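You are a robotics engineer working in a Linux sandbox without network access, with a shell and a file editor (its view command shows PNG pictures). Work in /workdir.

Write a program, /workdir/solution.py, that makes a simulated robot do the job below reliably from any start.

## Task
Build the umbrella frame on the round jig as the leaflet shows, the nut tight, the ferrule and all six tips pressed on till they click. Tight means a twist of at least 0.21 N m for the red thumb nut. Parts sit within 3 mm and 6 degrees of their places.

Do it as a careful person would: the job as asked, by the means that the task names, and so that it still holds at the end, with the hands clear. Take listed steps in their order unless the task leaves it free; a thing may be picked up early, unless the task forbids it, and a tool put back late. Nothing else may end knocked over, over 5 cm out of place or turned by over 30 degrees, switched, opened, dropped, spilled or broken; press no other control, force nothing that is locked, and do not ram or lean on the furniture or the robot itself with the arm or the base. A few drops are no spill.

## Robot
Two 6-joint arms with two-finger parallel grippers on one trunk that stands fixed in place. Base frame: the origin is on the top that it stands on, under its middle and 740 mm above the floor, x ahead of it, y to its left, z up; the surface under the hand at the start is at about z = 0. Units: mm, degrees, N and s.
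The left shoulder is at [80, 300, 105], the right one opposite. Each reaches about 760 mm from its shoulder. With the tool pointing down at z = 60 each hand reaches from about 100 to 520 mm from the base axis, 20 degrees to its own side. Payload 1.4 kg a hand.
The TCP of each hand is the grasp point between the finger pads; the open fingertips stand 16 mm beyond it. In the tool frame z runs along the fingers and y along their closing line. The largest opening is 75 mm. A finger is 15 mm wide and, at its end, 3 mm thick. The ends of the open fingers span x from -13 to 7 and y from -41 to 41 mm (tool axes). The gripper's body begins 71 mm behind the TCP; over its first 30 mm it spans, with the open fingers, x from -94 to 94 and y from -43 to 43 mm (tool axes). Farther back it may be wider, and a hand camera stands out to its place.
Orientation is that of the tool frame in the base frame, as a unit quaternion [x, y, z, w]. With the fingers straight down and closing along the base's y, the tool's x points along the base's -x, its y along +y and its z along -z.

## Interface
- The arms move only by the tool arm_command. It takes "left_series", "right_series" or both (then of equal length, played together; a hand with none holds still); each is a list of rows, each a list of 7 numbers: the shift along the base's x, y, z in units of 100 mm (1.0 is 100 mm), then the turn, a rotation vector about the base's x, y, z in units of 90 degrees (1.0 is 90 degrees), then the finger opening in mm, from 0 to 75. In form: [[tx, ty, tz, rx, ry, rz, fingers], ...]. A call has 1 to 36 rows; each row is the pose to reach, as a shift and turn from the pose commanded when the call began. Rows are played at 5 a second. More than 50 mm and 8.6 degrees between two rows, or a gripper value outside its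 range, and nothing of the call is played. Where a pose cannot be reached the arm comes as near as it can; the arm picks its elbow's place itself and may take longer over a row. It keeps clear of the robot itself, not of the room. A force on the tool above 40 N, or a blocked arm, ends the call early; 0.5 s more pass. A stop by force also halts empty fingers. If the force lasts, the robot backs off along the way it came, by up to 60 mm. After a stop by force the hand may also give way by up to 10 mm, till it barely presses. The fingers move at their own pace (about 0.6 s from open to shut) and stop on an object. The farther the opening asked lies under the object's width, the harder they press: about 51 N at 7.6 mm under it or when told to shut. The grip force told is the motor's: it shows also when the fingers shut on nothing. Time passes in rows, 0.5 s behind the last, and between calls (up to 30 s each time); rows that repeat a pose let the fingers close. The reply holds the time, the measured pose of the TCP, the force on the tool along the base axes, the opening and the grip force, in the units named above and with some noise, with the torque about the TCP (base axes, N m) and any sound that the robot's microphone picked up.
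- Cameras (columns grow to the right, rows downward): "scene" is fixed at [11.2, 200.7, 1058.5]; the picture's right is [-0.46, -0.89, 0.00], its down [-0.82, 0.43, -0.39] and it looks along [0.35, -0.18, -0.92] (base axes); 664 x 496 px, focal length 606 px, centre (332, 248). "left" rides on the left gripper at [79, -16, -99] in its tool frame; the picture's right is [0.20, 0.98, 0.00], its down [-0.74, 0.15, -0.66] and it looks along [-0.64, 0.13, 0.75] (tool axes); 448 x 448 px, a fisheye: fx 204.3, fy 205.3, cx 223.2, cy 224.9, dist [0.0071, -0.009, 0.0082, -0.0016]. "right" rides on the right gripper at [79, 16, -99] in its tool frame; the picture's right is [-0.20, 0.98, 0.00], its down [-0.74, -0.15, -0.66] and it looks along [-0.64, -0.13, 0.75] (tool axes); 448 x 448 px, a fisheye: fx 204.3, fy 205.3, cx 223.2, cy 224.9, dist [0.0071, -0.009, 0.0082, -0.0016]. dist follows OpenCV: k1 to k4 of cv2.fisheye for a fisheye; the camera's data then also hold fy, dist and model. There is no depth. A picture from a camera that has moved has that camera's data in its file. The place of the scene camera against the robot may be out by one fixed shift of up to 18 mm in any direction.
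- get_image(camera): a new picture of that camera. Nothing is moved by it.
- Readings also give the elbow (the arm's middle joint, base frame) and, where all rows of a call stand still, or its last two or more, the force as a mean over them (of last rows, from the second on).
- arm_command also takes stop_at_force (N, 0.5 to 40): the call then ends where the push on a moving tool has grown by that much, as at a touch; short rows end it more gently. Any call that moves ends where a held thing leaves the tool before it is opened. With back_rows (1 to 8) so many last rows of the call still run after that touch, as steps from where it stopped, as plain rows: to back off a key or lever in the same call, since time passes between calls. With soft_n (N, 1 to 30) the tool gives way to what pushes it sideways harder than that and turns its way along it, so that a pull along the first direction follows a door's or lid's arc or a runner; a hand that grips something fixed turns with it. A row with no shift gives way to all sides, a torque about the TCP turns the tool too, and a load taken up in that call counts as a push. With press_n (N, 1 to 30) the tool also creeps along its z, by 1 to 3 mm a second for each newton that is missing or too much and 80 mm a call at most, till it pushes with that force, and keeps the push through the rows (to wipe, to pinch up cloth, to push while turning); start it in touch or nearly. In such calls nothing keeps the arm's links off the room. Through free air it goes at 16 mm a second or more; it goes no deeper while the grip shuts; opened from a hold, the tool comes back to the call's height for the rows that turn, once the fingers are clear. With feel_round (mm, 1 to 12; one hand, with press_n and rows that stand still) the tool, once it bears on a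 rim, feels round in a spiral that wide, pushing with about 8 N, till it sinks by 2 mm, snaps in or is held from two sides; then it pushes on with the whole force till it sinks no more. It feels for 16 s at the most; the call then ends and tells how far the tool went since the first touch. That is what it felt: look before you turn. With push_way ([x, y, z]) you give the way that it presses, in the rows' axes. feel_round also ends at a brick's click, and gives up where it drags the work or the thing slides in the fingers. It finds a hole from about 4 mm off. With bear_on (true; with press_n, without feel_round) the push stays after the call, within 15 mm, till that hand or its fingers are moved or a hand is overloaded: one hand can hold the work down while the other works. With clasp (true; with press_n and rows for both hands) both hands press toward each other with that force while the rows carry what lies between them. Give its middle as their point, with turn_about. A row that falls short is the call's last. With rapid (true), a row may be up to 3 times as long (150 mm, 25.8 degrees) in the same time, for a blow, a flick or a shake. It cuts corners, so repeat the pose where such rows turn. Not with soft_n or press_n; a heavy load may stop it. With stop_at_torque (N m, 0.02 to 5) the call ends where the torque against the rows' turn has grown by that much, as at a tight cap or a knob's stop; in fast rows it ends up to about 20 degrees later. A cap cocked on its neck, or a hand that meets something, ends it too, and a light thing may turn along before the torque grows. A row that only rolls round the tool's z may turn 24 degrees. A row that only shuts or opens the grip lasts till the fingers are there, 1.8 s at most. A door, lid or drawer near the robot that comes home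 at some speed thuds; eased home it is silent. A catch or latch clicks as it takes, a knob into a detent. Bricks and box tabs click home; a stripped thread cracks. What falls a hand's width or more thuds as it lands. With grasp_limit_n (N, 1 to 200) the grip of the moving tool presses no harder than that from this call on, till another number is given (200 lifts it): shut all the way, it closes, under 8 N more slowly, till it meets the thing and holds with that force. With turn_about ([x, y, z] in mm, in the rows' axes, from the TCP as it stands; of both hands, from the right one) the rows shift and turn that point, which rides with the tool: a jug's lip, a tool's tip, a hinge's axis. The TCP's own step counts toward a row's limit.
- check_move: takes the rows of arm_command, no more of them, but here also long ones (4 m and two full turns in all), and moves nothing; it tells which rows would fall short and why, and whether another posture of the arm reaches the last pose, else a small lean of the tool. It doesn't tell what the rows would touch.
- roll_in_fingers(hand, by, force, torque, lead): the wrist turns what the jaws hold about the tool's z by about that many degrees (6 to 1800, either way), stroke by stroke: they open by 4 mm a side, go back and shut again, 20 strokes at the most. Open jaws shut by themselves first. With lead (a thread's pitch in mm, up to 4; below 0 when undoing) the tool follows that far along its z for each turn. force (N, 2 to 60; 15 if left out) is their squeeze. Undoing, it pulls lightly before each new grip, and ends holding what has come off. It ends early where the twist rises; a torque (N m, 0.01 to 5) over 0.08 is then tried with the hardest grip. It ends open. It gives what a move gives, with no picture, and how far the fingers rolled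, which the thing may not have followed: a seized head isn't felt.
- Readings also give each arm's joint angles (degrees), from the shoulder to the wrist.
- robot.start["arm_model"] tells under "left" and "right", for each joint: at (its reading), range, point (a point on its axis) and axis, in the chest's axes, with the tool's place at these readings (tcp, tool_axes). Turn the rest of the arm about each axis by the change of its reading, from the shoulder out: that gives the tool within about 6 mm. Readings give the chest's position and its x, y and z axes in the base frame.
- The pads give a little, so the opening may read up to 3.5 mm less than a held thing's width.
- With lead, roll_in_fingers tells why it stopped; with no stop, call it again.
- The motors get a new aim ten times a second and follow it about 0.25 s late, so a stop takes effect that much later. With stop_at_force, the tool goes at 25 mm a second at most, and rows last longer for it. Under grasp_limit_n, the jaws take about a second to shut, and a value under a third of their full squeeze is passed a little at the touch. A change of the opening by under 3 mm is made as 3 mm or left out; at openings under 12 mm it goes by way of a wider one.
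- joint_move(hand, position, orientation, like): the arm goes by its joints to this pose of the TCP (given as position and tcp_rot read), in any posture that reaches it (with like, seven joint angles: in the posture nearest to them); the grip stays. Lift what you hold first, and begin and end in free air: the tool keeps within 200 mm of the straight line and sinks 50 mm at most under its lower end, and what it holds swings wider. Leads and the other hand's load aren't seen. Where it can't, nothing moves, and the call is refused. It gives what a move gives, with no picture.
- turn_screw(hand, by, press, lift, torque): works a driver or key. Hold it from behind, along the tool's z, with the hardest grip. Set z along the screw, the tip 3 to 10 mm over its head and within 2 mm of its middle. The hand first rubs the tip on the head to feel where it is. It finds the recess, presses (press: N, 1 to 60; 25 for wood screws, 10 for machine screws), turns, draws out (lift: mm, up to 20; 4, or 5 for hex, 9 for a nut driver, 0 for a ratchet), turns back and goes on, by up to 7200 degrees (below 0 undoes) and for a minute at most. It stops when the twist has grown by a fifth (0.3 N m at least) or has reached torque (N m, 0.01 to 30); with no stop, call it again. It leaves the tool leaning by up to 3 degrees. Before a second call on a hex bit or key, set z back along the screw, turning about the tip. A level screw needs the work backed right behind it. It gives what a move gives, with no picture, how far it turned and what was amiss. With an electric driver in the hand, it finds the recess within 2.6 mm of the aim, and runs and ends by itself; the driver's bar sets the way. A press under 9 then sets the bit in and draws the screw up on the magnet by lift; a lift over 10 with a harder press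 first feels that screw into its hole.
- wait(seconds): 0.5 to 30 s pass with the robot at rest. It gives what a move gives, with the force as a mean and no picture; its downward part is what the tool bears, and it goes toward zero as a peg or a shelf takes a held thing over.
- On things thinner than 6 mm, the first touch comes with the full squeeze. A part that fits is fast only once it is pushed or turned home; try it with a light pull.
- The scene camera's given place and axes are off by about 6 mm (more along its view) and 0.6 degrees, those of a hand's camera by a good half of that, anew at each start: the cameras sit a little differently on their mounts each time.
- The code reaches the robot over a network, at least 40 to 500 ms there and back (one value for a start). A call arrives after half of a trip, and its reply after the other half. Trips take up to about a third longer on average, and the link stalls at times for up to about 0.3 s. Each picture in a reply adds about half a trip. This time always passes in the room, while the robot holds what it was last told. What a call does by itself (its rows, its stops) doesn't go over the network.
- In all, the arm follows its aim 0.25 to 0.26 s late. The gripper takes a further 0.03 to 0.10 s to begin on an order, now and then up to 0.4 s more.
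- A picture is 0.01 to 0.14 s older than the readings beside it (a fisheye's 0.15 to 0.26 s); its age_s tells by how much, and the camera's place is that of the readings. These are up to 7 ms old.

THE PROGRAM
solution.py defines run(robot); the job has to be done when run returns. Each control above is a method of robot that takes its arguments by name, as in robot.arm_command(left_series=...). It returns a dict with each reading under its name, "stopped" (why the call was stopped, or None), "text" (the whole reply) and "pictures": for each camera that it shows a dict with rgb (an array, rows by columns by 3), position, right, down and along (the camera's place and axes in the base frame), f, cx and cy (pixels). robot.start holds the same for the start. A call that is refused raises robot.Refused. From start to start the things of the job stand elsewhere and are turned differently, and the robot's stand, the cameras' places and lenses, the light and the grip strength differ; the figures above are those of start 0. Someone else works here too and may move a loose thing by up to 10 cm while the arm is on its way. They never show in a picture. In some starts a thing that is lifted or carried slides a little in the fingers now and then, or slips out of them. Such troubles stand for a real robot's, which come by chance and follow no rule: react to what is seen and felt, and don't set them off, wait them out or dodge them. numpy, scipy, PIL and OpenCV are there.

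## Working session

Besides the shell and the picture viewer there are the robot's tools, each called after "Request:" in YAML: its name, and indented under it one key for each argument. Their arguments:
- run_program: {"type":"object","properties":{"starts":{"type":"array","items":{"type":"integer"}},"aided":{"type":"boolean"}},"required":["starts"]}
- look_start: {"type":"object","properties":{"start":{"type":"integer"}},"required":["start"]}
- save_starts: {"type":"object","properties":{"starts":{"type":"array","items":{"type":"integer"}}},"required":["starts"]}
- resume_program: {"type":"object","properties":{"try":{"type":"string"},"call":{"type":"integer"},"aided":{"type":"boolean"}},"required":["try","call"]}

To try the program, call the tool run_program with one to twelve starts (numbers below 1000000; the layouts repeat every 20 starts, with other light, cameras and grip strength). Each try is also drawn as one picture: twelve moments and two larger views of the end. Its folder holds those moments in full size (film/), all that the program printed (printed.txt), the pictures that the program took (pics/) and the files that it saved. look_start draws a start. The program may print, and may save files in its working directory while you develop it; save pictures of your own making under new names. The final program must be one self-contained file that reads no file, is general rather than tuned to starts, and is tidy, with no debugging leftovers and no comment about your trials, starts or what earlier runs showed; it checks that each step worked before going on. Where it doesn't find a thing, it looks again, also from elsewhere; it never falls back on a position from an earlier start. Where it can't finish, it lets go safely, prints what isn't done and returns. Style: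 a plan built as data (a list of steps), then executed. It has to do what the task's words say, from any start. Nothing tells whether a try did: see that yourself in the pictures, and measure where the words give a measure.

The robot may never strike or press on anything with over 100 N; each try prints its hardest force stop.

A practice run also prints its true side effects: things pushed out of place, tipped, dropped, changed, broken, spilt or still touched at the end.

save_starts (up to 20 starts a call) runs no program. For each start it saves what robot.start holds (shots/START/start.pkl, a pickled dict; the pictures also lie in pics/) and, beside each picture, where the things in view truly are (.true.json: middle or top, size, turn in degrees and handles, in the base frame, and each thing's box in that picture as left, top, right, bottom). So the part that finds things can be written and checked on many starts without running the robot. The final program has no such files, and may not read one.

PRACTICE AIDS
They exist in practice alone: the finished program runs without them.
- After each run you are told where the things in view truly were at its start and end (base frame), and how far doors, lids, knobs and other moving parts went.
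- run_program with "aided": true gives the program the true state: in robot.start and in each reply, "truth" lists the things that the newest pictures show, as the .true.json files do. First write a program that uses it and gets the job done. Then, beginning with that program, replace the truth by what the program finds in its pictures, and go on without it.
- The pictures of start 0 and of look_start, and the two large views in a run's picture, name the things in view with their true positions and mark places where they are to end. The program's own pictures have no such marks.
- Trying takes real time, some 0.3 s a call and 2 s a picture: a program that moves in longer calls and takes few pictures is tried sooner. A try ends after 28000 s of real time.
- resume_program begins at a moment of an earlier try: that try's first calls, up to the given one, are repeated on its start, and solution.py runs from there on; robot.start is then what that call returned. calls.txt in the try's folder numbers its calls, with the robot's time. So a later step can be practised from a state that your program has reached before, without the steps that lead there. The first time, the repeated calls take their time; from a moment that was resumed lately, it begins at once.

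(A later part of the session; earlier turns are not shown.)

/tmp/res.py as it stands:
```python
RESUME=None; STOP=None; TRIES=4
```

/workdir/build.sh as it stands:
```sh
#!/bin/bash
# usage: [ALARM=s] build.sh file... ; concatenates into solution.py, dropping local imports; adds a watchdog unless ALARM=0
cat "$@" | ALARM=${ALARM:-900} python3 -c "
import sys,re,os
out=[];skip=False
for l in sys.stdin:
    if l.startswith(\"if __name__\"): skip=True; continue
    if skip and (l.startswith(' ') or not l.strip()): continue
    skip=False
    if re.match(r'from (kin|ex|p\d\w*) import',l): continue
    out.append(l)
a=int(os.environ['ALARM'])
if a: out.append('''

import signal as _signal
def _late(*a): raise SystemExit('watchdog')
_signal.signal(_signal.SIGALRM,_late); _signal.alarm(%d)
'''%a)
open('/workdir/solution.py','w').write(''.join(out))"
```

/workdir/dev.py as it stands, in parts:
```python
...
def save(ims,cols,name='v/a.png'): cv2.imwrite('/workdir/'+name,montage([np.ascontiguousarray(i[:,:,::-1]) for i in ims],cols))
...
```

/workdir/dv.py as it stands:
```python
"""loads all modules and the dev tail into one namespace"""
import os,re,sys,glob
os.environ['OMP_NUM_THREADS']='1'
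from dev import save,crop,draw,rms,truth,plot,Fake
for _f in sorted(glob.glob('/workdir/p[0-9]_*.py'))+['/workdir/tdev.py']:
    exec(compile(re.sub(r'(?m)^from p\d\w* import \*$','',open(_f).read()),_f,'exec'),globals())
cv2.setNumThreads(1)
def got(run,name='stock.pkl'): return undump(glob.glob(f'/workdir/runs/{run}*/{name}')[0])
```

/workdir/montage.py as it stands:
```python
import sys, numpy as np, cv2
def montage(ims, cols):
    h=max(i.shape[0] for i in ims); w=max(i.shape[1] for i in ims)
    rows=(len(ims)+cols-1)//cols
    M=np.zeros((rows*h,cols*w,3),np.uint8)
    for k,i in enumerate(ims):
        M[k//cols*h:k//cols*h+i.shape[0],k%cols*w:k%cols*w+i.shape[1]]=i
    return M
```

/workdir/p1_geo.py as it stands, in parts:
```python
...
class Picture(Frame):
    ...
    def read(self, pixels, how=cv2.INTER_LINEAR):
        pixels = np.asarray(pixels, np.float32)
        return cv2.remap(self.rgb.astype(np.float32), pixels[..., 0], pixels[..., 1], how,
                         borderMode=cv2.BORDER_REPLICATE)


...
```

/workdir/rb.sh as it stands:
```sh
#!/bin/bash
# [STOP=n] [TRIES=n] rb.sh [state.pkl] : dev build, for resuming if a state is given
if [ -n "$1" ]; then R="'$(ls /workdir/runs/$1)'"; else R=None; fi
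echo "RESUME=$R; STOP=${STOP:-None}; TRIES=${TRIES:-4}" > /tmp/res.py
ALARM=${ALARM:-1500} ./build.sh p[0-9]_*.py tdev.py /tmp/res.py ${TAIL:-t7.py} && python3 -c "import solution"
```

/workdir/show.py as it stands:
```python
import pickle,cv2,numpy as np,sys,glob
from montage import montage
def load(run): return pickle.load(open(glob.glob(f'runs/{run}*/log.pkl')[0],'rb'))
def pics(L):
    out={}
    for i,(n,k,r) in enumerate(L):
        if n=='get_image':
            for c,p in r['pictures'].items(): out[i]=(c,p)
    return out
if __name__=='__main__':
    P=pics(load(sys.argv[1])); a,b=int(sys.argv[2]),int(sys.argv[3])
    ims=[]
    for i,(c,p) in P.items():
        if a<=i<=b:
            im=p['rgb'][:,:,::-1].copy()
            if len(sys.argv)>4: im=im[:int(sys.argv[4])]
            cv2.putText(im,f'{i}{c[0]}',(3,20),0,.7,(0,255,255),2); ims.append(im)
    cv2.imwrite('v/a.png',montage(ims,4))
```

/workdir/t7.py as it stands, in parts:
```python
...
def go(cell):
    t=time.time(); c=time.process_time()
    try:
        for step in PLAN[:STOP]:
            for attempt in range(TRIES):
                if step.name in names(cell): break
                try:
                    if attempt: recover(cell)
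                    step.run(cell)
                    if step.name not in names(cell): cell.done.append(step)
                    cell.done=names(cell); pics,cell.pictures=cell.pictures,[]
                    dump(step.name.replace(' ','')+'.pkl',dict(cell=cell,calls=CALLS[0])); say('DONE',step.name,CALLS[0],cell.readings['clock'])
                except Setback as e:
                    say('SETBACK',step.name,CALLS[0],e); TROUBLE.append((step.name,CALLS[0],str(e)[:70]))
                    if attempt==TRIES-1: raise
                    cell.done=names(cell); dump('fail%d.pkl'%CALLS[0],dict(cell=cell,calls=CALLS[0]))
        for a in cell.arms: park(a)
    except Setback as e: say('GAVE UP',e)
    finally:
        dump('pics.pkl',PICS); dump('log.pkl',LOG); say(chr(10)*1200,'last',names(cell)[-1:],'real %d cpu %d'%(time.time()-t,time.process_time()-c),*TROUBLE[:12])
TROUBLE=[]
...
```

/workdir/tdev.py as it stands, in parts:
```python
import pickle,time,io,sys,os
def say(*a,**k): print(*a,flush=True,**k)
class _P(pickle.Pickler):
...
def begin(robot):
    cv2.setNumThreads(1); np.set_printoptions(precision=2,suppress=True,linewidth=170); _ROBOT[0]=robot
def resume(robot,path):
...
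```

```bash
cd /workdir; ls shots | head -30; ls shots/2; ls runs/042_start22 runs/042_start22/film; cat dev.py | head -80; grep -n -i "room\|SETBACK\|DONE" runs/042_start2[24]/printed.txt | head -60
```

```text
0
1
10
11
12
13
14
15
16
17
18
19
2
3
4
5
6
7
8
9
pics
start.pkl
runs/042_start22:
calls.txt
cover.pkl
crown.pkl
fail314.pkl
fail511.pkl
fail516.pkl
fail520.pkl
film
film.png
log.pkl
lookround.pkl
nut.pkl
nuttight.pkl
pics
pics.pkl
printed.txt
rib1.pkl
rib2.pkl
rib3.pkl
rib4.pkl
rib5.pkl
rib6.pkl
roomfortheribs.pkl
runner.pkl
shaft.pkl
solution.py
spacer.pkl
washer.pkl

runs/042_start22/film:
00_0s.png
01_39s.png
02_75s.png
03_126s.png
04_185s.png
05_260s.png
06_366s.png
07_511s.png
08_701s.png
09_824s.png
10_965s.png
11_1112s.png
from p4_arm import *
import pickle,glob,time
from montage import montage
np.set_printoptions(precision=2,suppress=True,linewidth=170)
def save(ims,cols,name='v/a.png'): cv2.imwrite('/workdir/'+name,montage([np.ascontiguousarray(i[:,:,::-1]) for i in ims],cols))
def crop(pic,box=None,k=2,gain=1.3):
    if box is None: box=(0,0,pic.rgb.shape[1],330)
    x0,y0,x1,y1=box
    M=np.array([[k,0,-x0*k],[0,k,-y0*k]],float)
    im=cv2.warpAffine(pic.rgb,M,(int(round((x1-x0)*k)),int(round((y1-y0)*k))),flags=cv2.INTER_CUBIC)
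    im=np.ascontiguousarray((255*(im/255.)**(1/gain)).astype(np.uint8))
    def dots(uv,col=(255,0,0),r=1):
        for u,v in np.atleast_2d(uv):
            if abs(u)<5000 and abs(v)<5000: cv2.circle(im,(int(round((u-x0)*k*16)),int(round((v-y0)*k*16))),int(r*16),col,-1,cv2.LINE_AA,4)
    return im,dots
def draw(sights,box=None,k=2,gain=1.3,r=1,text=None,on=None):
    pic=sights[0].picture
    for s in sights: s.search({},2); s.misses(np.zeros(len(s.points)),.8)
    if box=='auto':
        u=np.concatenate([s.pixels for s in (on or sights)]+[np.zeros((0,2))])
        if not len(u): u=np.array([[0,0],[448,448.]])
        c=(u.max(0)+u.min(0))/2; h=(u.max(0)-u.min(0)).max()/2+8
        box=(*(c-h),*(c+h)); k=k/(2*h)
    im,dots=crop(pic,box,k,gain)
    for s in sights:
        if r: dots(s.pixels[s.trust>0.12],(0,255,255),r); dots(s.pixels[s.trust<=0.12],(255,0,0),r)
    if text: cv2.putText(im,str(text),(3,18),0,.6,(255,255,0),2)
    return im
def rms(s): return np.sqrt(np.average(s.miss**2,weights=s.trust+1e-9)) if len(s.miss) else 0
def load(run,name='log.pkl'): return pickle.load(open(f'/workdir/runs/{run}/{name}','rb'))
class Fake:
    class Refused(Exception): pass
    def __init__(s,n): s.start=pickle.load(open(f'/workdir/shots/{n}/start.pkl','rb'))
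def survey_data(run,name='survey.pkl'):
    d=load(run,name); n=int(run.split('start')[1])%20
    c=Cell(Fake(n)); c.trunk=d['trunk']; c.n=n; c.d=d
    for a in c.arms: a.errors,a.mount,a.seen_mount=d['errors'][a.name]
    for p in d['pics']:
        pic=Picture(p,p['mount'],Body(hand_shape(75),p['tool'])); pic.arm=getattr(c,p['arm']); pic.joints=p['q']; pic.tints=None; a=pic.arm; o=c.other(a); qo=p.get('other',np.array([-15,-15,85,80,90,0.])); pic.robot=[pic.parent,Body(hand_shape(75),o.forward(qo)),c.stand]+[Body(sh,x.links(q)[k]) for x,q in ((a,p['q']),(o,qo)) for k,sh in LIMBS.items()]; c.pictures.append(pic)
    return c,Body(jig_shape(),d['jig'])
def truth(n):
    import json
    seen={}
    for f in sorted(glob.glob(f'/workdir/shots/{n%20}/pics/000_*.true.json')):
        for t in json.load(open(f))['things']: seen[t['name'],tuple(t['centre'])]=t
    return list(seen.values())
def plot(series,xr,yr,size=(280,220),title='',lines=False):
    im=np.full((size[1],size[0],3),255,np.uint8)
    f=lambda x,y:(int((x-xr[0])/(xr[1]-xr[0])*size[0]),int((yr[1]-y)/(yr[1]-yr[0])*size[1]))
    cv2.line(im,f(xr[0],0),f(xr[1],0),(170,170,170)); cv2.line(im,f(0,yr[0]),f(0,yr[1]),(170,170,170)); cv2.rectangle(im,(0,0),(size[0]-1,size[1]-1),(0,0,0))
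    for (x,y),col in zip(series,[(0,0,255),(0,170,0),(255,0,0),(0,0,0),(200,0,200),(200,150,0)]):
        P=[f(a,b) for a,b in zip(x,y)]
        for p in P: cv2.circle(im,p,2,col,-1)
        if lines: cv2.polylines(im,[np.array(P)],False,col)
    cv2.putText(im,title,(3,12),0,.4,(0,0,0)); return im
def bundle(make,P,pics,T,spread,blockers=(),reaches=(7,5,3,2,2,1.5),cam=(.6,.15),fixed=(),weight=1):
    """fit params P (dict name->value), body pose T and picture poses."""
    names=[k for k in P if k not in fixed]; P=dict(P); body=Body(make(**P),T.copy()); cams=[p.copy(p.pose,p.parent) for p in pics]; xs=np.zeros(len(names)+6+6*len(cams))
    pri=np.r_[np.full(len(names),2.),spread,np.tile(pose_spread(*cam),len(cams))].clip(1e-3)**-2
    for reach in reaches:
        body.shape=make(**P); S=[Sight(p,body,[p.parent,*blockers]) for p in cams]; var=[make(**{**P,k:P[k]+1e-4}) for k in names]; J=[]
        for i,s in enumerate(S):
            s.search({},reach); j=np.zeros((len(s.points),len(xs))); M=s.locate({}); eye=inverse(M)[:3,3]
            for k,v in enumerate(var):
                pts=v.samples(eye)[0]
                if len(pts)==len(body.shape.samples(eye)[0]): j[:,k]=((s.picture.pixels(place(M,pts[s.index]))-s.pixels)*s.normals).sum(1)/1e-4
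            for k in range(6):
                j[:,len(names)+k]=s.offsets({body:nudge(.01*np.eye(6)[k])})/.01; j[:,len(names)+6+6*i+k]=s.offsets({s.picture:nudge(.01*np.eye(6)[k])})/.01
            J.append(j)
        x=np.zeros(len(xs)); pull=np.r_[np.zeros(len(names)+6),np.ones(6*len(cams))]
        for sc in np.geomspace(reach*.7,max(reach*.25,.6),5):
            H=np.diag(pri); g=pri*(x+xs*pull)
            for s,j in zip(S,J):
                m,t=s.misses(j@x,sc); w=j.T*t/max(.5,sc)**2; H=H+w@j; g=g+w@m
            x=x-np.linalg.solve(H,g)
        xs+=x
        for k,n in enumerate(names): P[n]+=x[k]
        body.pose=body.pose@nudge(x[len(names):len(names)+6])
        for i,p in enumerate(cams): p.pose=p.pose@nudge(x[len(names)+6+6*i:][:6])
    body.shape=make(**P); sd=np.sqrt(np.diag(np.linalg.inv(H))); S=[Sight(p,body,[p.parent,*blockers]) for p in cams]
runs/042_start22/printed.txt:1:DONE look round 50 87.1
runs/042_start22/printed.txt:11:DONE shaft 74 155.5
runs/042_start22/printed.txt:21:DONE runner 102 216.8
runs/042_start22/printed.txt:31:DONE spacer 130 271.8
runs/042_start22/printed.txt:41:DONE crown 156 321.6
runs/042_start22/printed.txt:42:DONE room for the ribs 156 321.6
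runs/042_start22/printed.txt:52:DONE rib 1 179 365.5
runs/042_start22/printed.txt:63:DONE rib 2 206 422.2
runs/042_start22/printed.txt:73:DONE rib 3 228 468.2
runs/042_start22/printed.txt:86:DONE rib 4 264 547.4
runs/042_start22/printed.txt:96:DONE rib 5 285 585.5
runs/042_start22/printed.txt:106:DONE rib 6 311 635.0
runs/042_start22/printed.txt:108:SETBACK cover 314 the cover is not where it was seen
runs/042_start22/printed.txt:124:DONE cover 360 721.7
runs/042_start22/printed.txt:134:DONE washer 382 770.3
runs/042_start22/printed.txt:147:DONE nut 412 829.3
runs/042_start22/printed.txt:170:DONE nut tight 511 1083.9
runs/042_start22/printed.txt:171:SETBACK ferrule 511 no grip serves for the ferrule
runs/042_start22/printed.txt:172:SETBACK ferrule 516 no grip serves for the ferrule
runs/042_start22/printed.txt:173:SETBACK ferrule 520 no grip serves for the ferrule
runs/042_start22/printed.txt:174:SETBACK ferrule 524 no grip serves for the ferrule
runs/042_start24/printed.txt:1:DONE look round 80 158.7
runs/042_start24/printed.txt:12:DONE shaft 105 228.1
runs/042_start24/printed.txt:22:DONE runner 133 286.8
runs/042_start24/printed.txt:32:DONE spacer 162 344.8
runs/042_start24/printed.txt:42:DONE crown 187 391.5
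runs/042_start24/printed.txt:43:DONE room for the ribs 187 391.5
runs/042_start24/printed.txt:53:DONE rib 1 210 440.9
runs/042_start24/printed.txt:63:DONE rib 2 237 502.7
runs/042_start24/printed.txt:76:DONE rib 3 268 564.1
runs/042_start24/printed.txt:86:DONE rib 4 291 607.5
runs/042_start24/printed.txt:96:DONE rib 5 312 650.8
runs/042_start24/printed.txt:106:DONE rib 6 333 692.9
runs/042_start24/printed.txt:116:DONE cover 357 746.6
runs/042_start24/printed.txt:126:DONE washer 381 793.5
runs/042_start24/printed.txt:139:DONE nut 411 854.0
runs/042_start24/printed.txt:162:DONE nut tight 510 1108.6
runs/042_start24/printed.txt:163:SETBACK ferrule 510 no grip serves for the ferrule
runs/042_start24/printed.txt:164:SETBACK ferrule 514 no grip serves for the ferrule
runs/042_start24/printed.txt:165:SETBACK ferrule 518 no grip serves for the ferrule
runs/042_start24/printed.txt:166:SETBACK ferrule 522 no grip serves for the ferrule
```

```bash
cd /workdir; cat > q13.py <<'E'
from dv import *
ims=[]
for r in ('042_start22','042_start23','042_start24','042_start21'):
    ims.append(cv2.imread(sorted(glob.glob(f'runs/{r}/film/*.png'))[-1])[:,:,::-1])
print(ims[0].shape)
save(ims,2)
E
rm -f v/a.png; python3 q13.py; ls runs/ | tail -50 | tr '\n' ' '; ls runs/*/lookround.pkl runs/*/stock.pkl runs/*/survey.pkl 2>/dev/null
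```

```text
(400, 640, 3)
009_start11 009_start16 009_start5 009_start9 010_start0 010_start1 010_start11 010_start2 010_start3 010_start9 011_start0 011_start9 012_start0 012_start9 013_start9 014_start9 015_start9 016_start0 016_start4 016_start7 016_start9 017_start0 018_start0 019_start0 020_start0 021_start0 022_start0 023_start0 024_start0 025_start0 026_start0 027_start0 028_start0 029_start0 030_start0 031_start0 032_start0 033_start0 034_start0 035_start0 036_start0 037_start0 038_start0 039_start0 040_start0 041_start0 042_start21 042_start22 042_start23 042_start24 runs/009_start16/survey.pkl
runs/009_start5/survey.pkl
runs/009_start9/survey.pkl
runs/010_start0/survey.pkl
runs/010_start1/survey.pkl
runs/010_start11/survey.pkl
runs/010_start2/survey.pkl
runs/010_start3/survey.pkl
runs/010_start9/survey.pkl
runs/013_start9/survey.pkl
runs/017_start0/stock.pkl
runs/042_start21/lookround.pkl
runs/042_start22/lookround.pkl
runs/042_start23/lookround.pkl
runs/042_start24/lookround.pkl
```

View /workdir/v/a.png

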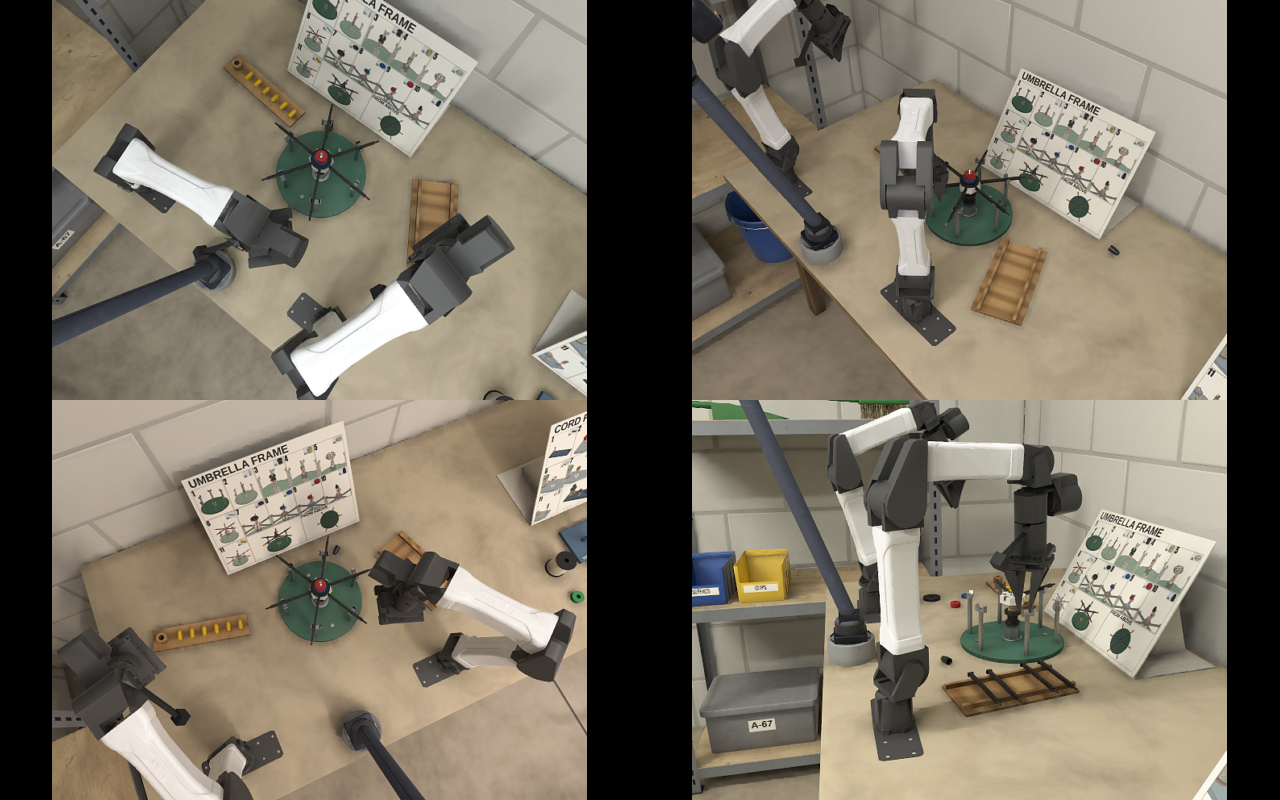

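```bash
cd /workdir; python3 - <<'E'
s=open('tdev.py').read()
s=s.replace("def say(*a,**k): print(*a,flush=True,**k)","_OUT=[None]\ndef say(*a,**k): print(*a,flush=True,file=_OUT[0],**k)")
s=s.replace("_ROBOT[0]=robot","_ROBOT[0]=robot; _OUT[0]=open('say.txt','w')")
open('tdev.py','w').write(s)
s=open('t7.py').read()
s=s.replace("say(chr(10)*1200,'last'","print('last'")
open('t7.py','w').write(s)
E
ALARM=1500 STOP=1 TRIES=2 ./rb.sh
```

```text
(no output)
```

Request:
run_program:
  starts: [25,26,27,28,29,30,31,32]

```text
start 25: the program ran to its end; ended at 75 s after 50 calls; force stops 0; side effects: none; picture: runs/043_start25/film.png
truly, at the start (base frame, mm): umbrella shaft middle [455.0, 350.0, 81.0], turned -93.0 degrees; black runner middle [181.0, -78.0, 16.0], turned -119.0 degrees; cream spacer middle [230.0, 142.0, 10.0], turned 14.0 degrees; white crown middle [337.0, 315.0, 8.0], turned -171.0 degrees; black rib middle [282.0, -259.0, 20.0], turned 64.0 degrees; black rib middle [315.0, -278.0, 20.0], turned 64.0 degrees; black rib middle [348.0, -298.0, 20.0], turned 64.0 degrees; black rib middle [385.0, -309.0, 20.0], turned 64.0 degrees; black rib middle [418.0, -328.0, 20.0], turned 64.0 degrees; black rib middle [451.0, -347.0, 20.0], turned 64.0 degrees; black cover middle [298.0, 155.0, 4.0], turned -118.0 degrees; blue washer middle [526.0, 259.0, 4.0], turned -25.0 degrees; yellow tip middle [454.0, 305.0, 16.0], turned -93.0 degrees; yellow tip middle [452.0, 272.0, 16.0], turned -93.0 degrees; yellow tip middle [450.0, 240.0, 16.0], turned -93.0 degrees; yellow tip middle [448.0, 207.0, 16.0], turned -93.0 degrees
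truly, at the end (base frame, mm): umbrella shaft middle [455.0, 350.0, 81.0], turned -93.0 degrees; black runner middle [181.0, -78.0, 16.0], turned -119.0 degrees; cream spacer middle [230.0, 142.0, 10.0], turned 14.0 degrees; white crown middle [337.0, 315.0, 8.0], turned -171.0 degrees; black rib middle [282.0, -259.0, 20.0], turned 64.0 degrees; black rib middle [315.0, -278.0, 20.0], turned 64.0 degrees; black rib middle [348.0, -298.0, 20.0], turned 64.0 degrees; black rib middle [385.0, -309.0, 20.0], turned 64.0 degrees; black rib middle [418.0, -328.0, 20.0], turned 64.0 degrees; black rib middle [451.0, -347.0, 20.0], turned 64.0 degrees; black cover middle [298.0, 155.0, 4.0], turned -118.0 degrees; blue washer middle [526.0, 259.0, 4.0], turned -25.0 degrees; yellow tip middle [454.0, 305.0, 16.0], turned -93.0 degrees; yellow tip middle [452.0, 272.0, 16.0], turned -93.0 degrees; yellow tip middle [450.0, 240.0, 16.0], turned -93.0 degrees; yellow tip middle [448.0, 207.0, 16.0], turned -93.0 degrees
last ['look round'] real 95 cpu 20

start 26: the program ran to its end; ended at 124 s after 53 calls; force stops 0; side effects: none; picture: runs/043_start26/film.png
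truly, at the start (base frame, mm): umbrella shaft middle [378.0, 367.0, 81.0], turned -80.0 degrees; black runner middle [424.0, 449.0, 16.0], turned -42.0 degrees; cream spacer middle [195.0, 182.0, 10.0], turned -30.0 degrees; white crown middle [121.0, 174.0, 8.0], turned -106.0 degrees; black rib middle [254.0, -286.0, 20.0], turned 91.0 degrees; black rib middle [292.0, -289.0, 20.0], turned 91.0 degrees; black rib middle [330.0, -291.0, 20.0], turned 91.0 degrees; black rib middle [368.0, -284.0, 20.0], turned 91.0 degrees; black rib middle [406.0, -286.0, 20.0], turned 91.0 degrees; black rib middle [444.0, -288.0, 20.0], turned 91.0 degrees; black cover middle [270.0, 227.0, 4.0], turned -159.0 degrees; blue washer middle [460.0, 46.0, 4.0], turned -160.0 degrees; yellow tip middle [387.0, 323.0, 16.0], turned -80.0 degrees; yellow tip middle [393.0, 291.0, 16.0], turned -80.0 degrees; yellow tip middle [399.0, 258.0, 16.0], turned -80.0 degrees; yellow tip middle [405.0, 226.0, 16.0], turned -80.0 degrees
truly, at the end (base frame, mm): umbrella shaft middle [378.0, 367.0, 81.0], turned -80.0 degrees; black runner middle [424.0, 449.0, 16.0], turned -42.0 degrees; cream spacer middle [195.0, 182.0, 10.0], turned -30.0 degrees; white crown middle [121.0, 174.0, 8.0], turned -106.0 degrees; black rib middle [254.0, -286.0, 20.0], turned 91.0 degrees; black rib middle [292.0, -289.0, 20.0], turned 91.0 degrees; black rib middle [330.0, -291.0, 20.0], turned 91.0 degrees; black rib middle [368.0, -284.0, 20.0], turned 91.0 degrees; black rib middle [406.0, -286.0, 20.0], turned 91.0 degrees; black rib middle [444.0, -288.0, 20.0], turned 91.0 degrees; black cover middle [270.0, 227.0, 4.0], turned -159.0 degrees; blue washer middle [460.0, 46.0, 4.0], turned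 -160.0 degrees; yellow tip middle [387.0, 323.0, 16.0], turned -80.0 degrees; yellow tip middle [393.0, 291.0, 16.0], turned -80.0 degrees; yellow tip middle [399.0, 258.0, 16.0], turned -80.0 degrees; yellow tip middle [405.0, 226.0, 16.0], turned -80.0 degrees
last ['look round'] real 109 cpu 20

start 27: the program ran to its end; ended at 189 s after 88 calls; force stops 0; side effects: none; picture: runs/043_start27/film.png
truly, at the start (base frame, mm): umbrella shaft middle [454.0, 326.0, 81.0], turned -91.0 degrees; black runner middle [614.0, 314.0, 16.0], turned -87.0 degrees; cream spacer middle [366.0, 81.0, 10.0], turned -85.0 degrees; white crown middle [228.0, 137.0, 8.0], turned -34.0 degrees; black rib middle [269.0, -308.0, 20.0], turned 89.0 degrees; black rib middle [307.0, -311.0, 20.0], turned 89.0 degrees; black rib middle [345.0, -315.0, 20.0], turned 89.0 degrees; black rib middle [383.0, -309.0, 20.0], turned 89.0 degrees; black rib middle [421.0, -313.0, 20.0], turned 89.0 degrees; black rib middle [459.0, -316.0, 20.0], turned 89.0 degrees; black cover middle [312.0, 328.0, 4.0], turned -117.0 degrees; blue washer middle [192.0, -137.0, 4.0], turned -168.0 degrees; yellow tip middle [455.0, 281.0, 16.0], turned -91.0 degrees; yellow tip middle [454.0, 248.0, 16.0], turned -91.0 degrees; yellow tip middle [453.0, 215.0, 16.0], turned -91.0 degrees; yellow tip middle [453.0, 182.0, 16.0], turned -91.0 degrees
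truly, at the end (base frame, mm): umbrella shaft middle [454.0, 326.0, 81.0], turned -91.0 degrees; black runner middle [614.0, 314.0, 16.0], turned -87.0 degrees; cream spacer middle [366.0, 81.0, 10.0], turned -85.0 degrees; white crown middle [228.0, 137.0, 8.0], turned -34.0 degrees; black rib middle [269.0, -308.0, 20.0], turned 89.0 degrees; black rib middle [307.0, -311.0, 20.0], turned 89.0 degrees; black rib middle [345.0, -315.0, 20.0], turned 89.0 degrees; black rib middle [383.0, -309.0, 20.0], turned 89.0 degrees; black rib middle [421.0, -313.0, 20.0], turned 89.0 degrees; black rib middle [459.0, -316.0, 20.0], turned 89.0 degrees; black cover middle [312.0, 328.0, 4.0], turned -117.0 degrees; blue washer middle [192.0, -137.0, 4.0], turned -168.0 degrees; yellow tip middle [455.0, 281.0, 16.0], turned -91.0 degrees; yellow tip middle [454.0, 248.0, 16.0], turned -91.0 degrees; yellow tip middle [453.0, 215.0, 16.0], turned -91.0 degrees; yellow tip middle [453.0, 182.0, 16.0], turned -91.0 degrees
last ['look round'] real 140 cpu 24 ('look round', 72, 'the right arm was stopped: row 5 (row 5: joint 4 at its end (1 is at t')

start 28: the program ran to its end; ended at 129 s after 71 calls; force stops 0; side effects: none; picture: runs/043_start28/film.png
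truly, at the start (base frame, mm): umbrella shaft middle [436.0, 387.0, 81.0], turned -98.0 degrees; black runner middle [173.0, 245.0, 16.0], turned 6.0 degrees; cream spacer middle [345.0, 274.0, 10.0], turned -59.0 degrees; white crown middle [194.0, 73.0, 8.0], turned 48.0 degrees; black rib middle [292.0, -410.0, 20.0], turned 121.0 degrees; black rib middle [326.0, -393.0, 20.0], turned 121.0 degrees; black rib middle [360.0, -376.0, 20.0], turned 121.0 degrees; black rib middle [390.0, -351.0, 20.0], turned 121.0 degrees; black rib middle [424.0, -334.0, 20.0], turned 121.0 degrees; black rib middle [458.0, -317.0, 20.0], turned 121.0 degrees; black cover middle [448.0, 82.0, 4.0], turned 76.0 degrees; blue washer middle [632.0, 252.0, 4.0], turned 115.0 degrees; yellow tip middle [431.0, 342.0, 16.0], turned -98.0 degrees; yellow tip middle [426.0, 309.0, 16.0], turned -98.0 degrees; yellow tip middle [422.0, 277.0, 16.0], turned -98.0 degrees; yellow tip middle [418.0, 244.0, 16.0], turned -98.0 degrees
truly, at the end (base frame, mm): umbrella shaft middle [436.0, 387.0, 81.0], turned -98.0 degrees; black runner middle [173.0, 245.0, 16.0], turned 6.0 degrees; cream spacer middle [345.0, 274.0, 10.0], turned -59.0 degrees; white crown middle [194.0, 73.0, 8.0], turned 48.0 degrees; black rib middle [292.0, -410.0, 20.0], turned 121.0 degrees; black rib middle [326.0, -393.0, 20.0], turned 121.0 degrees; black rib middle [360.0, -376.0, 20.0], turned 121.0 degrees; black rib middle [390.0, -351.0, 20.0], turned 121.0 degrees; black rib middle [424.0, -334.0, 20.0], turned 121.0 degrees; black rib middle [458.0, -317.0, 20.0], turned 121.0 degrees; black cover middle [448.0, 82.0, 4.0], turned 76.0 degrees; blue washer middle [632.0, 252.0, 4.0], turned 115.0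 degrees; yellow tip middle [431.0, 342.0, 16.0], turned -98.0 degrees; yellow tip middle [426.0, 309.0, 16.0], turned -98.0 degrees; yellow tip middle [422.0, 277.0, 16.0], turned -98.0 degrees; yellow tip middle [418.0, 244.0, 16.0], turned -98.0 degrees
last ['look round'] real 119 cpu 23

start 29: the program ran to its end; ended at 79 s after 50 calls; force stops 0; side effects: none; picture: runs/043_start29/film.png
truly, at the start (base frame, mm): umbrella shaft middle [450.0, 328.0, 81.0], turned -90.0 degrees; black runner middle [168.0, -178.0, 16.0], turned 56.0 degrees; cream spacer middle [281.0, 242.0, 10.0], turned 117.0 degrees; white crown middle [151.0, 38.0, 8.0], turned 75.0 degrees; black rib middle [159.0, -440.0, 20.0], turned 106.0 degrees; black rib middle [196.0, -432.0, 20.0], turned 106.0 degrees; black rib middle [233.0, -425.0, 20.0], turned 106.0 degrees; black rib middle [268.0, -409.0, 20.0], turned 106.0 degrees; black rib middle [306.0, -402.0, 20.0], turned 106.0 degrees; black rib middle [343.0, -394.0, 20.0], turned 106.0 degrees; black cover middle [349.0, 229.0, 4.0], turned -129.0 degrees; blue washer middle [226.0, 167.0, 4.0], turned -110.0 degrees; yellow tip middle [451.0, 283.0, 16.0], turned -90.0 degrees; yellow tip middle [451.0, 250.0, 16.0], turned -90.0 degrees; yellow tip middle [451.0, 217.0, 16.0], turned -90.0 degrees; yellow tip middle [451.0, 184.0, 16.0], turned -90.0 degrees
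truly, at the end (base frame, mm): umbrella shaft middle [450.0, 328.0, 81.0], turned -90.0 degrees; black runner middle [168.0, -178.0, 16.0], turned 56.0 degrees; cream spacer middle [281.0, 242.0, 10.0], turned 117.0 degrees; white crown middle [151.0, 38.0, 8.0], turned 75.0 degrees; black rib middle [159.0, -440.0, 20.0], turned 106.0 degrees; black rib middle [196.0, -432.0, 20.0], turned 106.0 degrees; black rib middle [233.0, -425.0, 20.0], turned 106.0 degrees; black rib middle [268.0, -409.0, 20.0], turned 106.0 degrees; black rib middle [306.0, -402.0, 20.0], turned 106.0 degrees; black rib middle [343.0, -394.0, 20.0], turned 106.0 degrees; black cover middle [349.0, 229.0, 4.0], turned -129.0 degrees; blue washer middle [226.0, 167.0, 4.0], turned -110.0 degrees; yellow tip middle [451.0, 283.0, 16.0], turned -90.0 degrees; yellow tip middle [451.0, 250.0, 16.0], turned -90.0 degrees; yellow tip middle [451.0, 217.0, 16.0], turned -90.0 degrees; yellow tip middle [451.0, 184.0, 16.0], turned -90.0 degrees
last ['look round'] real 88 cpu 20

start 30: the program ran to its end; ended at 87 s after 50 calls; force stops 0; side effects: none; picture: runs/043_start30/film.png
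truly, at the start (base frame, mm): umbrella shaft middle [372.0, 376.0, 81.0], turned -79.0 degrees; black runner middle [396.0, 78.0, 16.0], turned 26.0 degrees; cream spacer middle [453.0, -65.0, 10.0], turned 118.0 degrees; white crown middle [191.0, 363.0, 8.0], turned -92.0 degrees; black rib middle [218.0, -340.0, 20.0], turned 119.0 degrees; black rib middle [253.0, -324.0, 20.0], turned 119.0 degrees; black rib middle [287.0, -309.0, 20.0], turned 119.0 degrees; black rib middle [318.0, -285.0, 20.0], turned 119.0 degrees; black rib middle [352.0, -269.0, 20.0], turned 119.0 degrees; black rib middle [387.0, -254.0, 20.0], turned 119.0 degrees; black cover middle [192.0, 95.0, 4.0], turned 16.0 degrees; blue washer middle [47.0, 78.0, 4.0], turned 26.0 degrees; yellow tip middle [381.0, 332.0, 16.0], turned -79.0 degrees; yellow tip middle [387.0, 299.0, 16.0], turned -79.0 degrees; yellow tip middle [394.0, 267.0, 16.0], turned -79.0 degrees; yellow tip middle [400.0, 235.0, 16.0], turned -79.0 degrees
truly, at the end (base frame, mm): umbrella shaft middle [372.0, 376.0, 81.0], turned -79.0 degrees; black runner middle [396.0, 78.0, 16.0], turned 26.0 degrees; cream spacer middle [453.0, -65.0, 10.0], turned 118.0 degrees; white crown middle [191.0, 363.0, 8.0], turned -92.0 degrees; black rib middle [218.0, -340.0, 20.0], turned 119.0 degrees; black rib middle [253.0, -324.0, 20.0], turned 119.0 degrees; black rib middle [287.0, -309.0, 20.0], turned 119.0 degrees; black rib middle [318.0, -285.0, 20.0], turned 119.0 degrees; black rib middle [352.0, -269.0, 20.0], turned 119.0 degrees; black rib middle [387.0, -254.0, 20.0], turned 119.0 degrees; black cover middle [192.0, 95.0, 4.0], turned 16.0 degrees; blue washer middle [47.0, 78.0, 4.0], turned 26.0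 degrees; yellow tip middle [381.0, 332.0, 16.0], turned -79.0 degrees; yellow tip middle [387.0, 299.0, 16.0], turned -79.0 degrees; yellow tip middle [394.0, 267.0, 16.0], turned -79.0 degrees; yellow tip middle [400.0, 235.0, 16.0], turned -79.0 degrees
last ['look round'] real 97 cpu 20

start 31: the program ran to its end; ended at 133 s after 62 calls; force stops 0; side effects: none; picture: runs/043_start31/film.png
truly, at the start (base frame, mm): umbrella shaft middle [361.0, 350.0, 81.0], turned -85.0 degrees; black runner middle [463.0, -9.0, 16.0], turned -24.0 degrees; cream spacer middle [386.0, 51.0, 10.0], turned 24.0 degrees; white crown middle [462.0, 110.0, 8.0], turned -2.0 degrees; black rib middle [283.0, -338.0, 20.0], turned 85.0 degrees; black rib middle [321.0, -344.0, 20.0], turned 85.0 degrees; black rib middle [359.0, -351.0, 20.0], turned 85.0 degrees; black rib middle [397.0, -348.0, 20.0], turned 85.0 degrees; black rib middle [434.0, -354.0, 20.0], turned 85.0 degrees; black rib middle [472.0, -361.0, 20.0], turned 85.0 degrees; black cover middle [139.0, -137.0, 4.0], turned 157.0 degrees; blue washer middle [286.0, 203.0, 4.0], turned -28.0 degrees; yellow tip middle [366.0, 305.0, 16.0], turned -85.0 degrees; yellow tip middle [369.0, 272.0, 16.0], turned -85.0 degrees; yellow tip middle [372.0, 239.0, 16.0], turned -85.0 degrees; yellow tip middle [374.0, 206.0, 16.0], turned -85.0 degrees
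truly, at the end (base frame, mm): umbrella shaft middle [361.0, 350.0, 81.0], turned -85.0 degrees; black runner middle [463.0, -9.0, 16.0], turned -24.0 degrees; cream spacer middle [386.0, 51.0, 10.0], turned 24.0 degrees; white crown middle [462.0, 110.0, 8.0], turned -2.0 degrees; black rib middle [283.0, -338.0, 20.0], turned 85.0 degrees; black rib middle [321.0, -344.0, 20.0], turned 85.0 degrees; black rib middle [359.0, -351.0, 20.0], turned 85.0 degrees; black rib middle [397.0, -348.0, 20.0], turned 85.0 degrees; black rib middle [434.0, -354.0, 20.0], turned 85.0 degrees; black rib middle [472.0, -361.0, 20.0], turned 85.0 degrees; black cover middle [139.0, -137.0, 4.0], turned 157.0 degrees; blue washer middle [286.0, 203.0, 4.0], turned -28.0 degrees; yellow tip middle [366.0, 305.0, 16.0], turned -85.0 degrees; yellow tip middle [369.0, 272.0, 16.0], turned -85.0 degrees; yellow tip middle [372.0, 239.0, 16.0], turned -85.0 degrees; yellow tip middle [374.0, 206.0, 16.0], turned -85.0 degrees
last ['look round'] real 119 cpu 21

start 32: the program ran to its end; ended at 91 s after 50 calls; force stops 0; side effects: none; picture: runs/043_start32/film.png
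truly, at the start (base frame, mm): umbrella shaft middle [405.0, 315.0, 81.0], turned -97.0 degrees; black runner middle [204.0, -19.0, 16.0], turned -97.0 degrees; cream spacer middle [224.0, 180.0, 10.0], turned 168.0 degrees; white crown middle [458.0, 454.0, 8.0], turned 104.0 degrees; black rib middle [212.0, -204.0, 20.0], turned 75.0 degrees; black rib middle [248.0, -216.0, 20.0], turned 75.0 degrees; black rib middle [284.0, -229.0, 20.0], turned 75.0 degrees; black rib middle [322.0, -233.0, 20.0], turned 75.0 degrees; black rib middle [358.0, -245.0, 20.0], turned 75.0 degrees; black rib middle [394.0, -258.0, 20.0], turned 75.0 degrees; black cover middle [590.0, 237.0, 4.0], turned 71.0 degrees; blue washer middle [305.0, 200.0, 4.0], turned -131.0 degrees; yellow tip middle [401.0, 270.0, 16.0], turned -97.0 degrees; yellow tip middle [397.0, 238.0, 16.0], turned -97.0 degrees; yellow tip middle [393.0, 205.0, 16.0], turned -97.0 degrees; yellow tip middle [389.0, 172.0, 16.0], turned -97.0 degrees
truly, at the end (base frame, mm): umbrella shaft middle [405.0, 315.0, 81.0], turned -97.0 degrees; black runner middle [204.0, -19.0, 16.0], turned -97.0 degrees; cream spacer middle [224.0, 180.0, 10.0], turned 168.0 degrees; white crown middle [458.0, 454.0, 8.0], turned 104.0 degrees; black rib middle [212.0, -204.0, 20.0], turned 75.0 degrees; black rib middle [248.0, -216.0, 20.0], turned 75.0 degrees; black rib middle [284.0, -229.0, 20.0], turned 75.0 degrees; black rib middle [322.0, -233.0, 20.0], turned 75.0 degrees; black rib middle [358.0, -245.0, 20.0], turned 75.0 degrees; black rib middle [394.0, -258.0, 20.0], turned 75.0 degrees; black cover middle [590.0, 237.0, 4.0], turned 71.0 degrees; blue washer middle [305.0, 200.0, 4.0], turned -131.0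 degrees; yellow tip middle [401.0, 270.0, 16.0], turned -97.0 degrees; yellow tip middle [397.0, 238.0, 16.0], turned -97.0 degrees; yellow tip middle [393.0, 205.0, 16.0], turned -97.0 degrees; yellow tip middle [389.0, 172.0, 16.0], turned -97.0 degrees
last ['look round'] real 98 cpu 20
```

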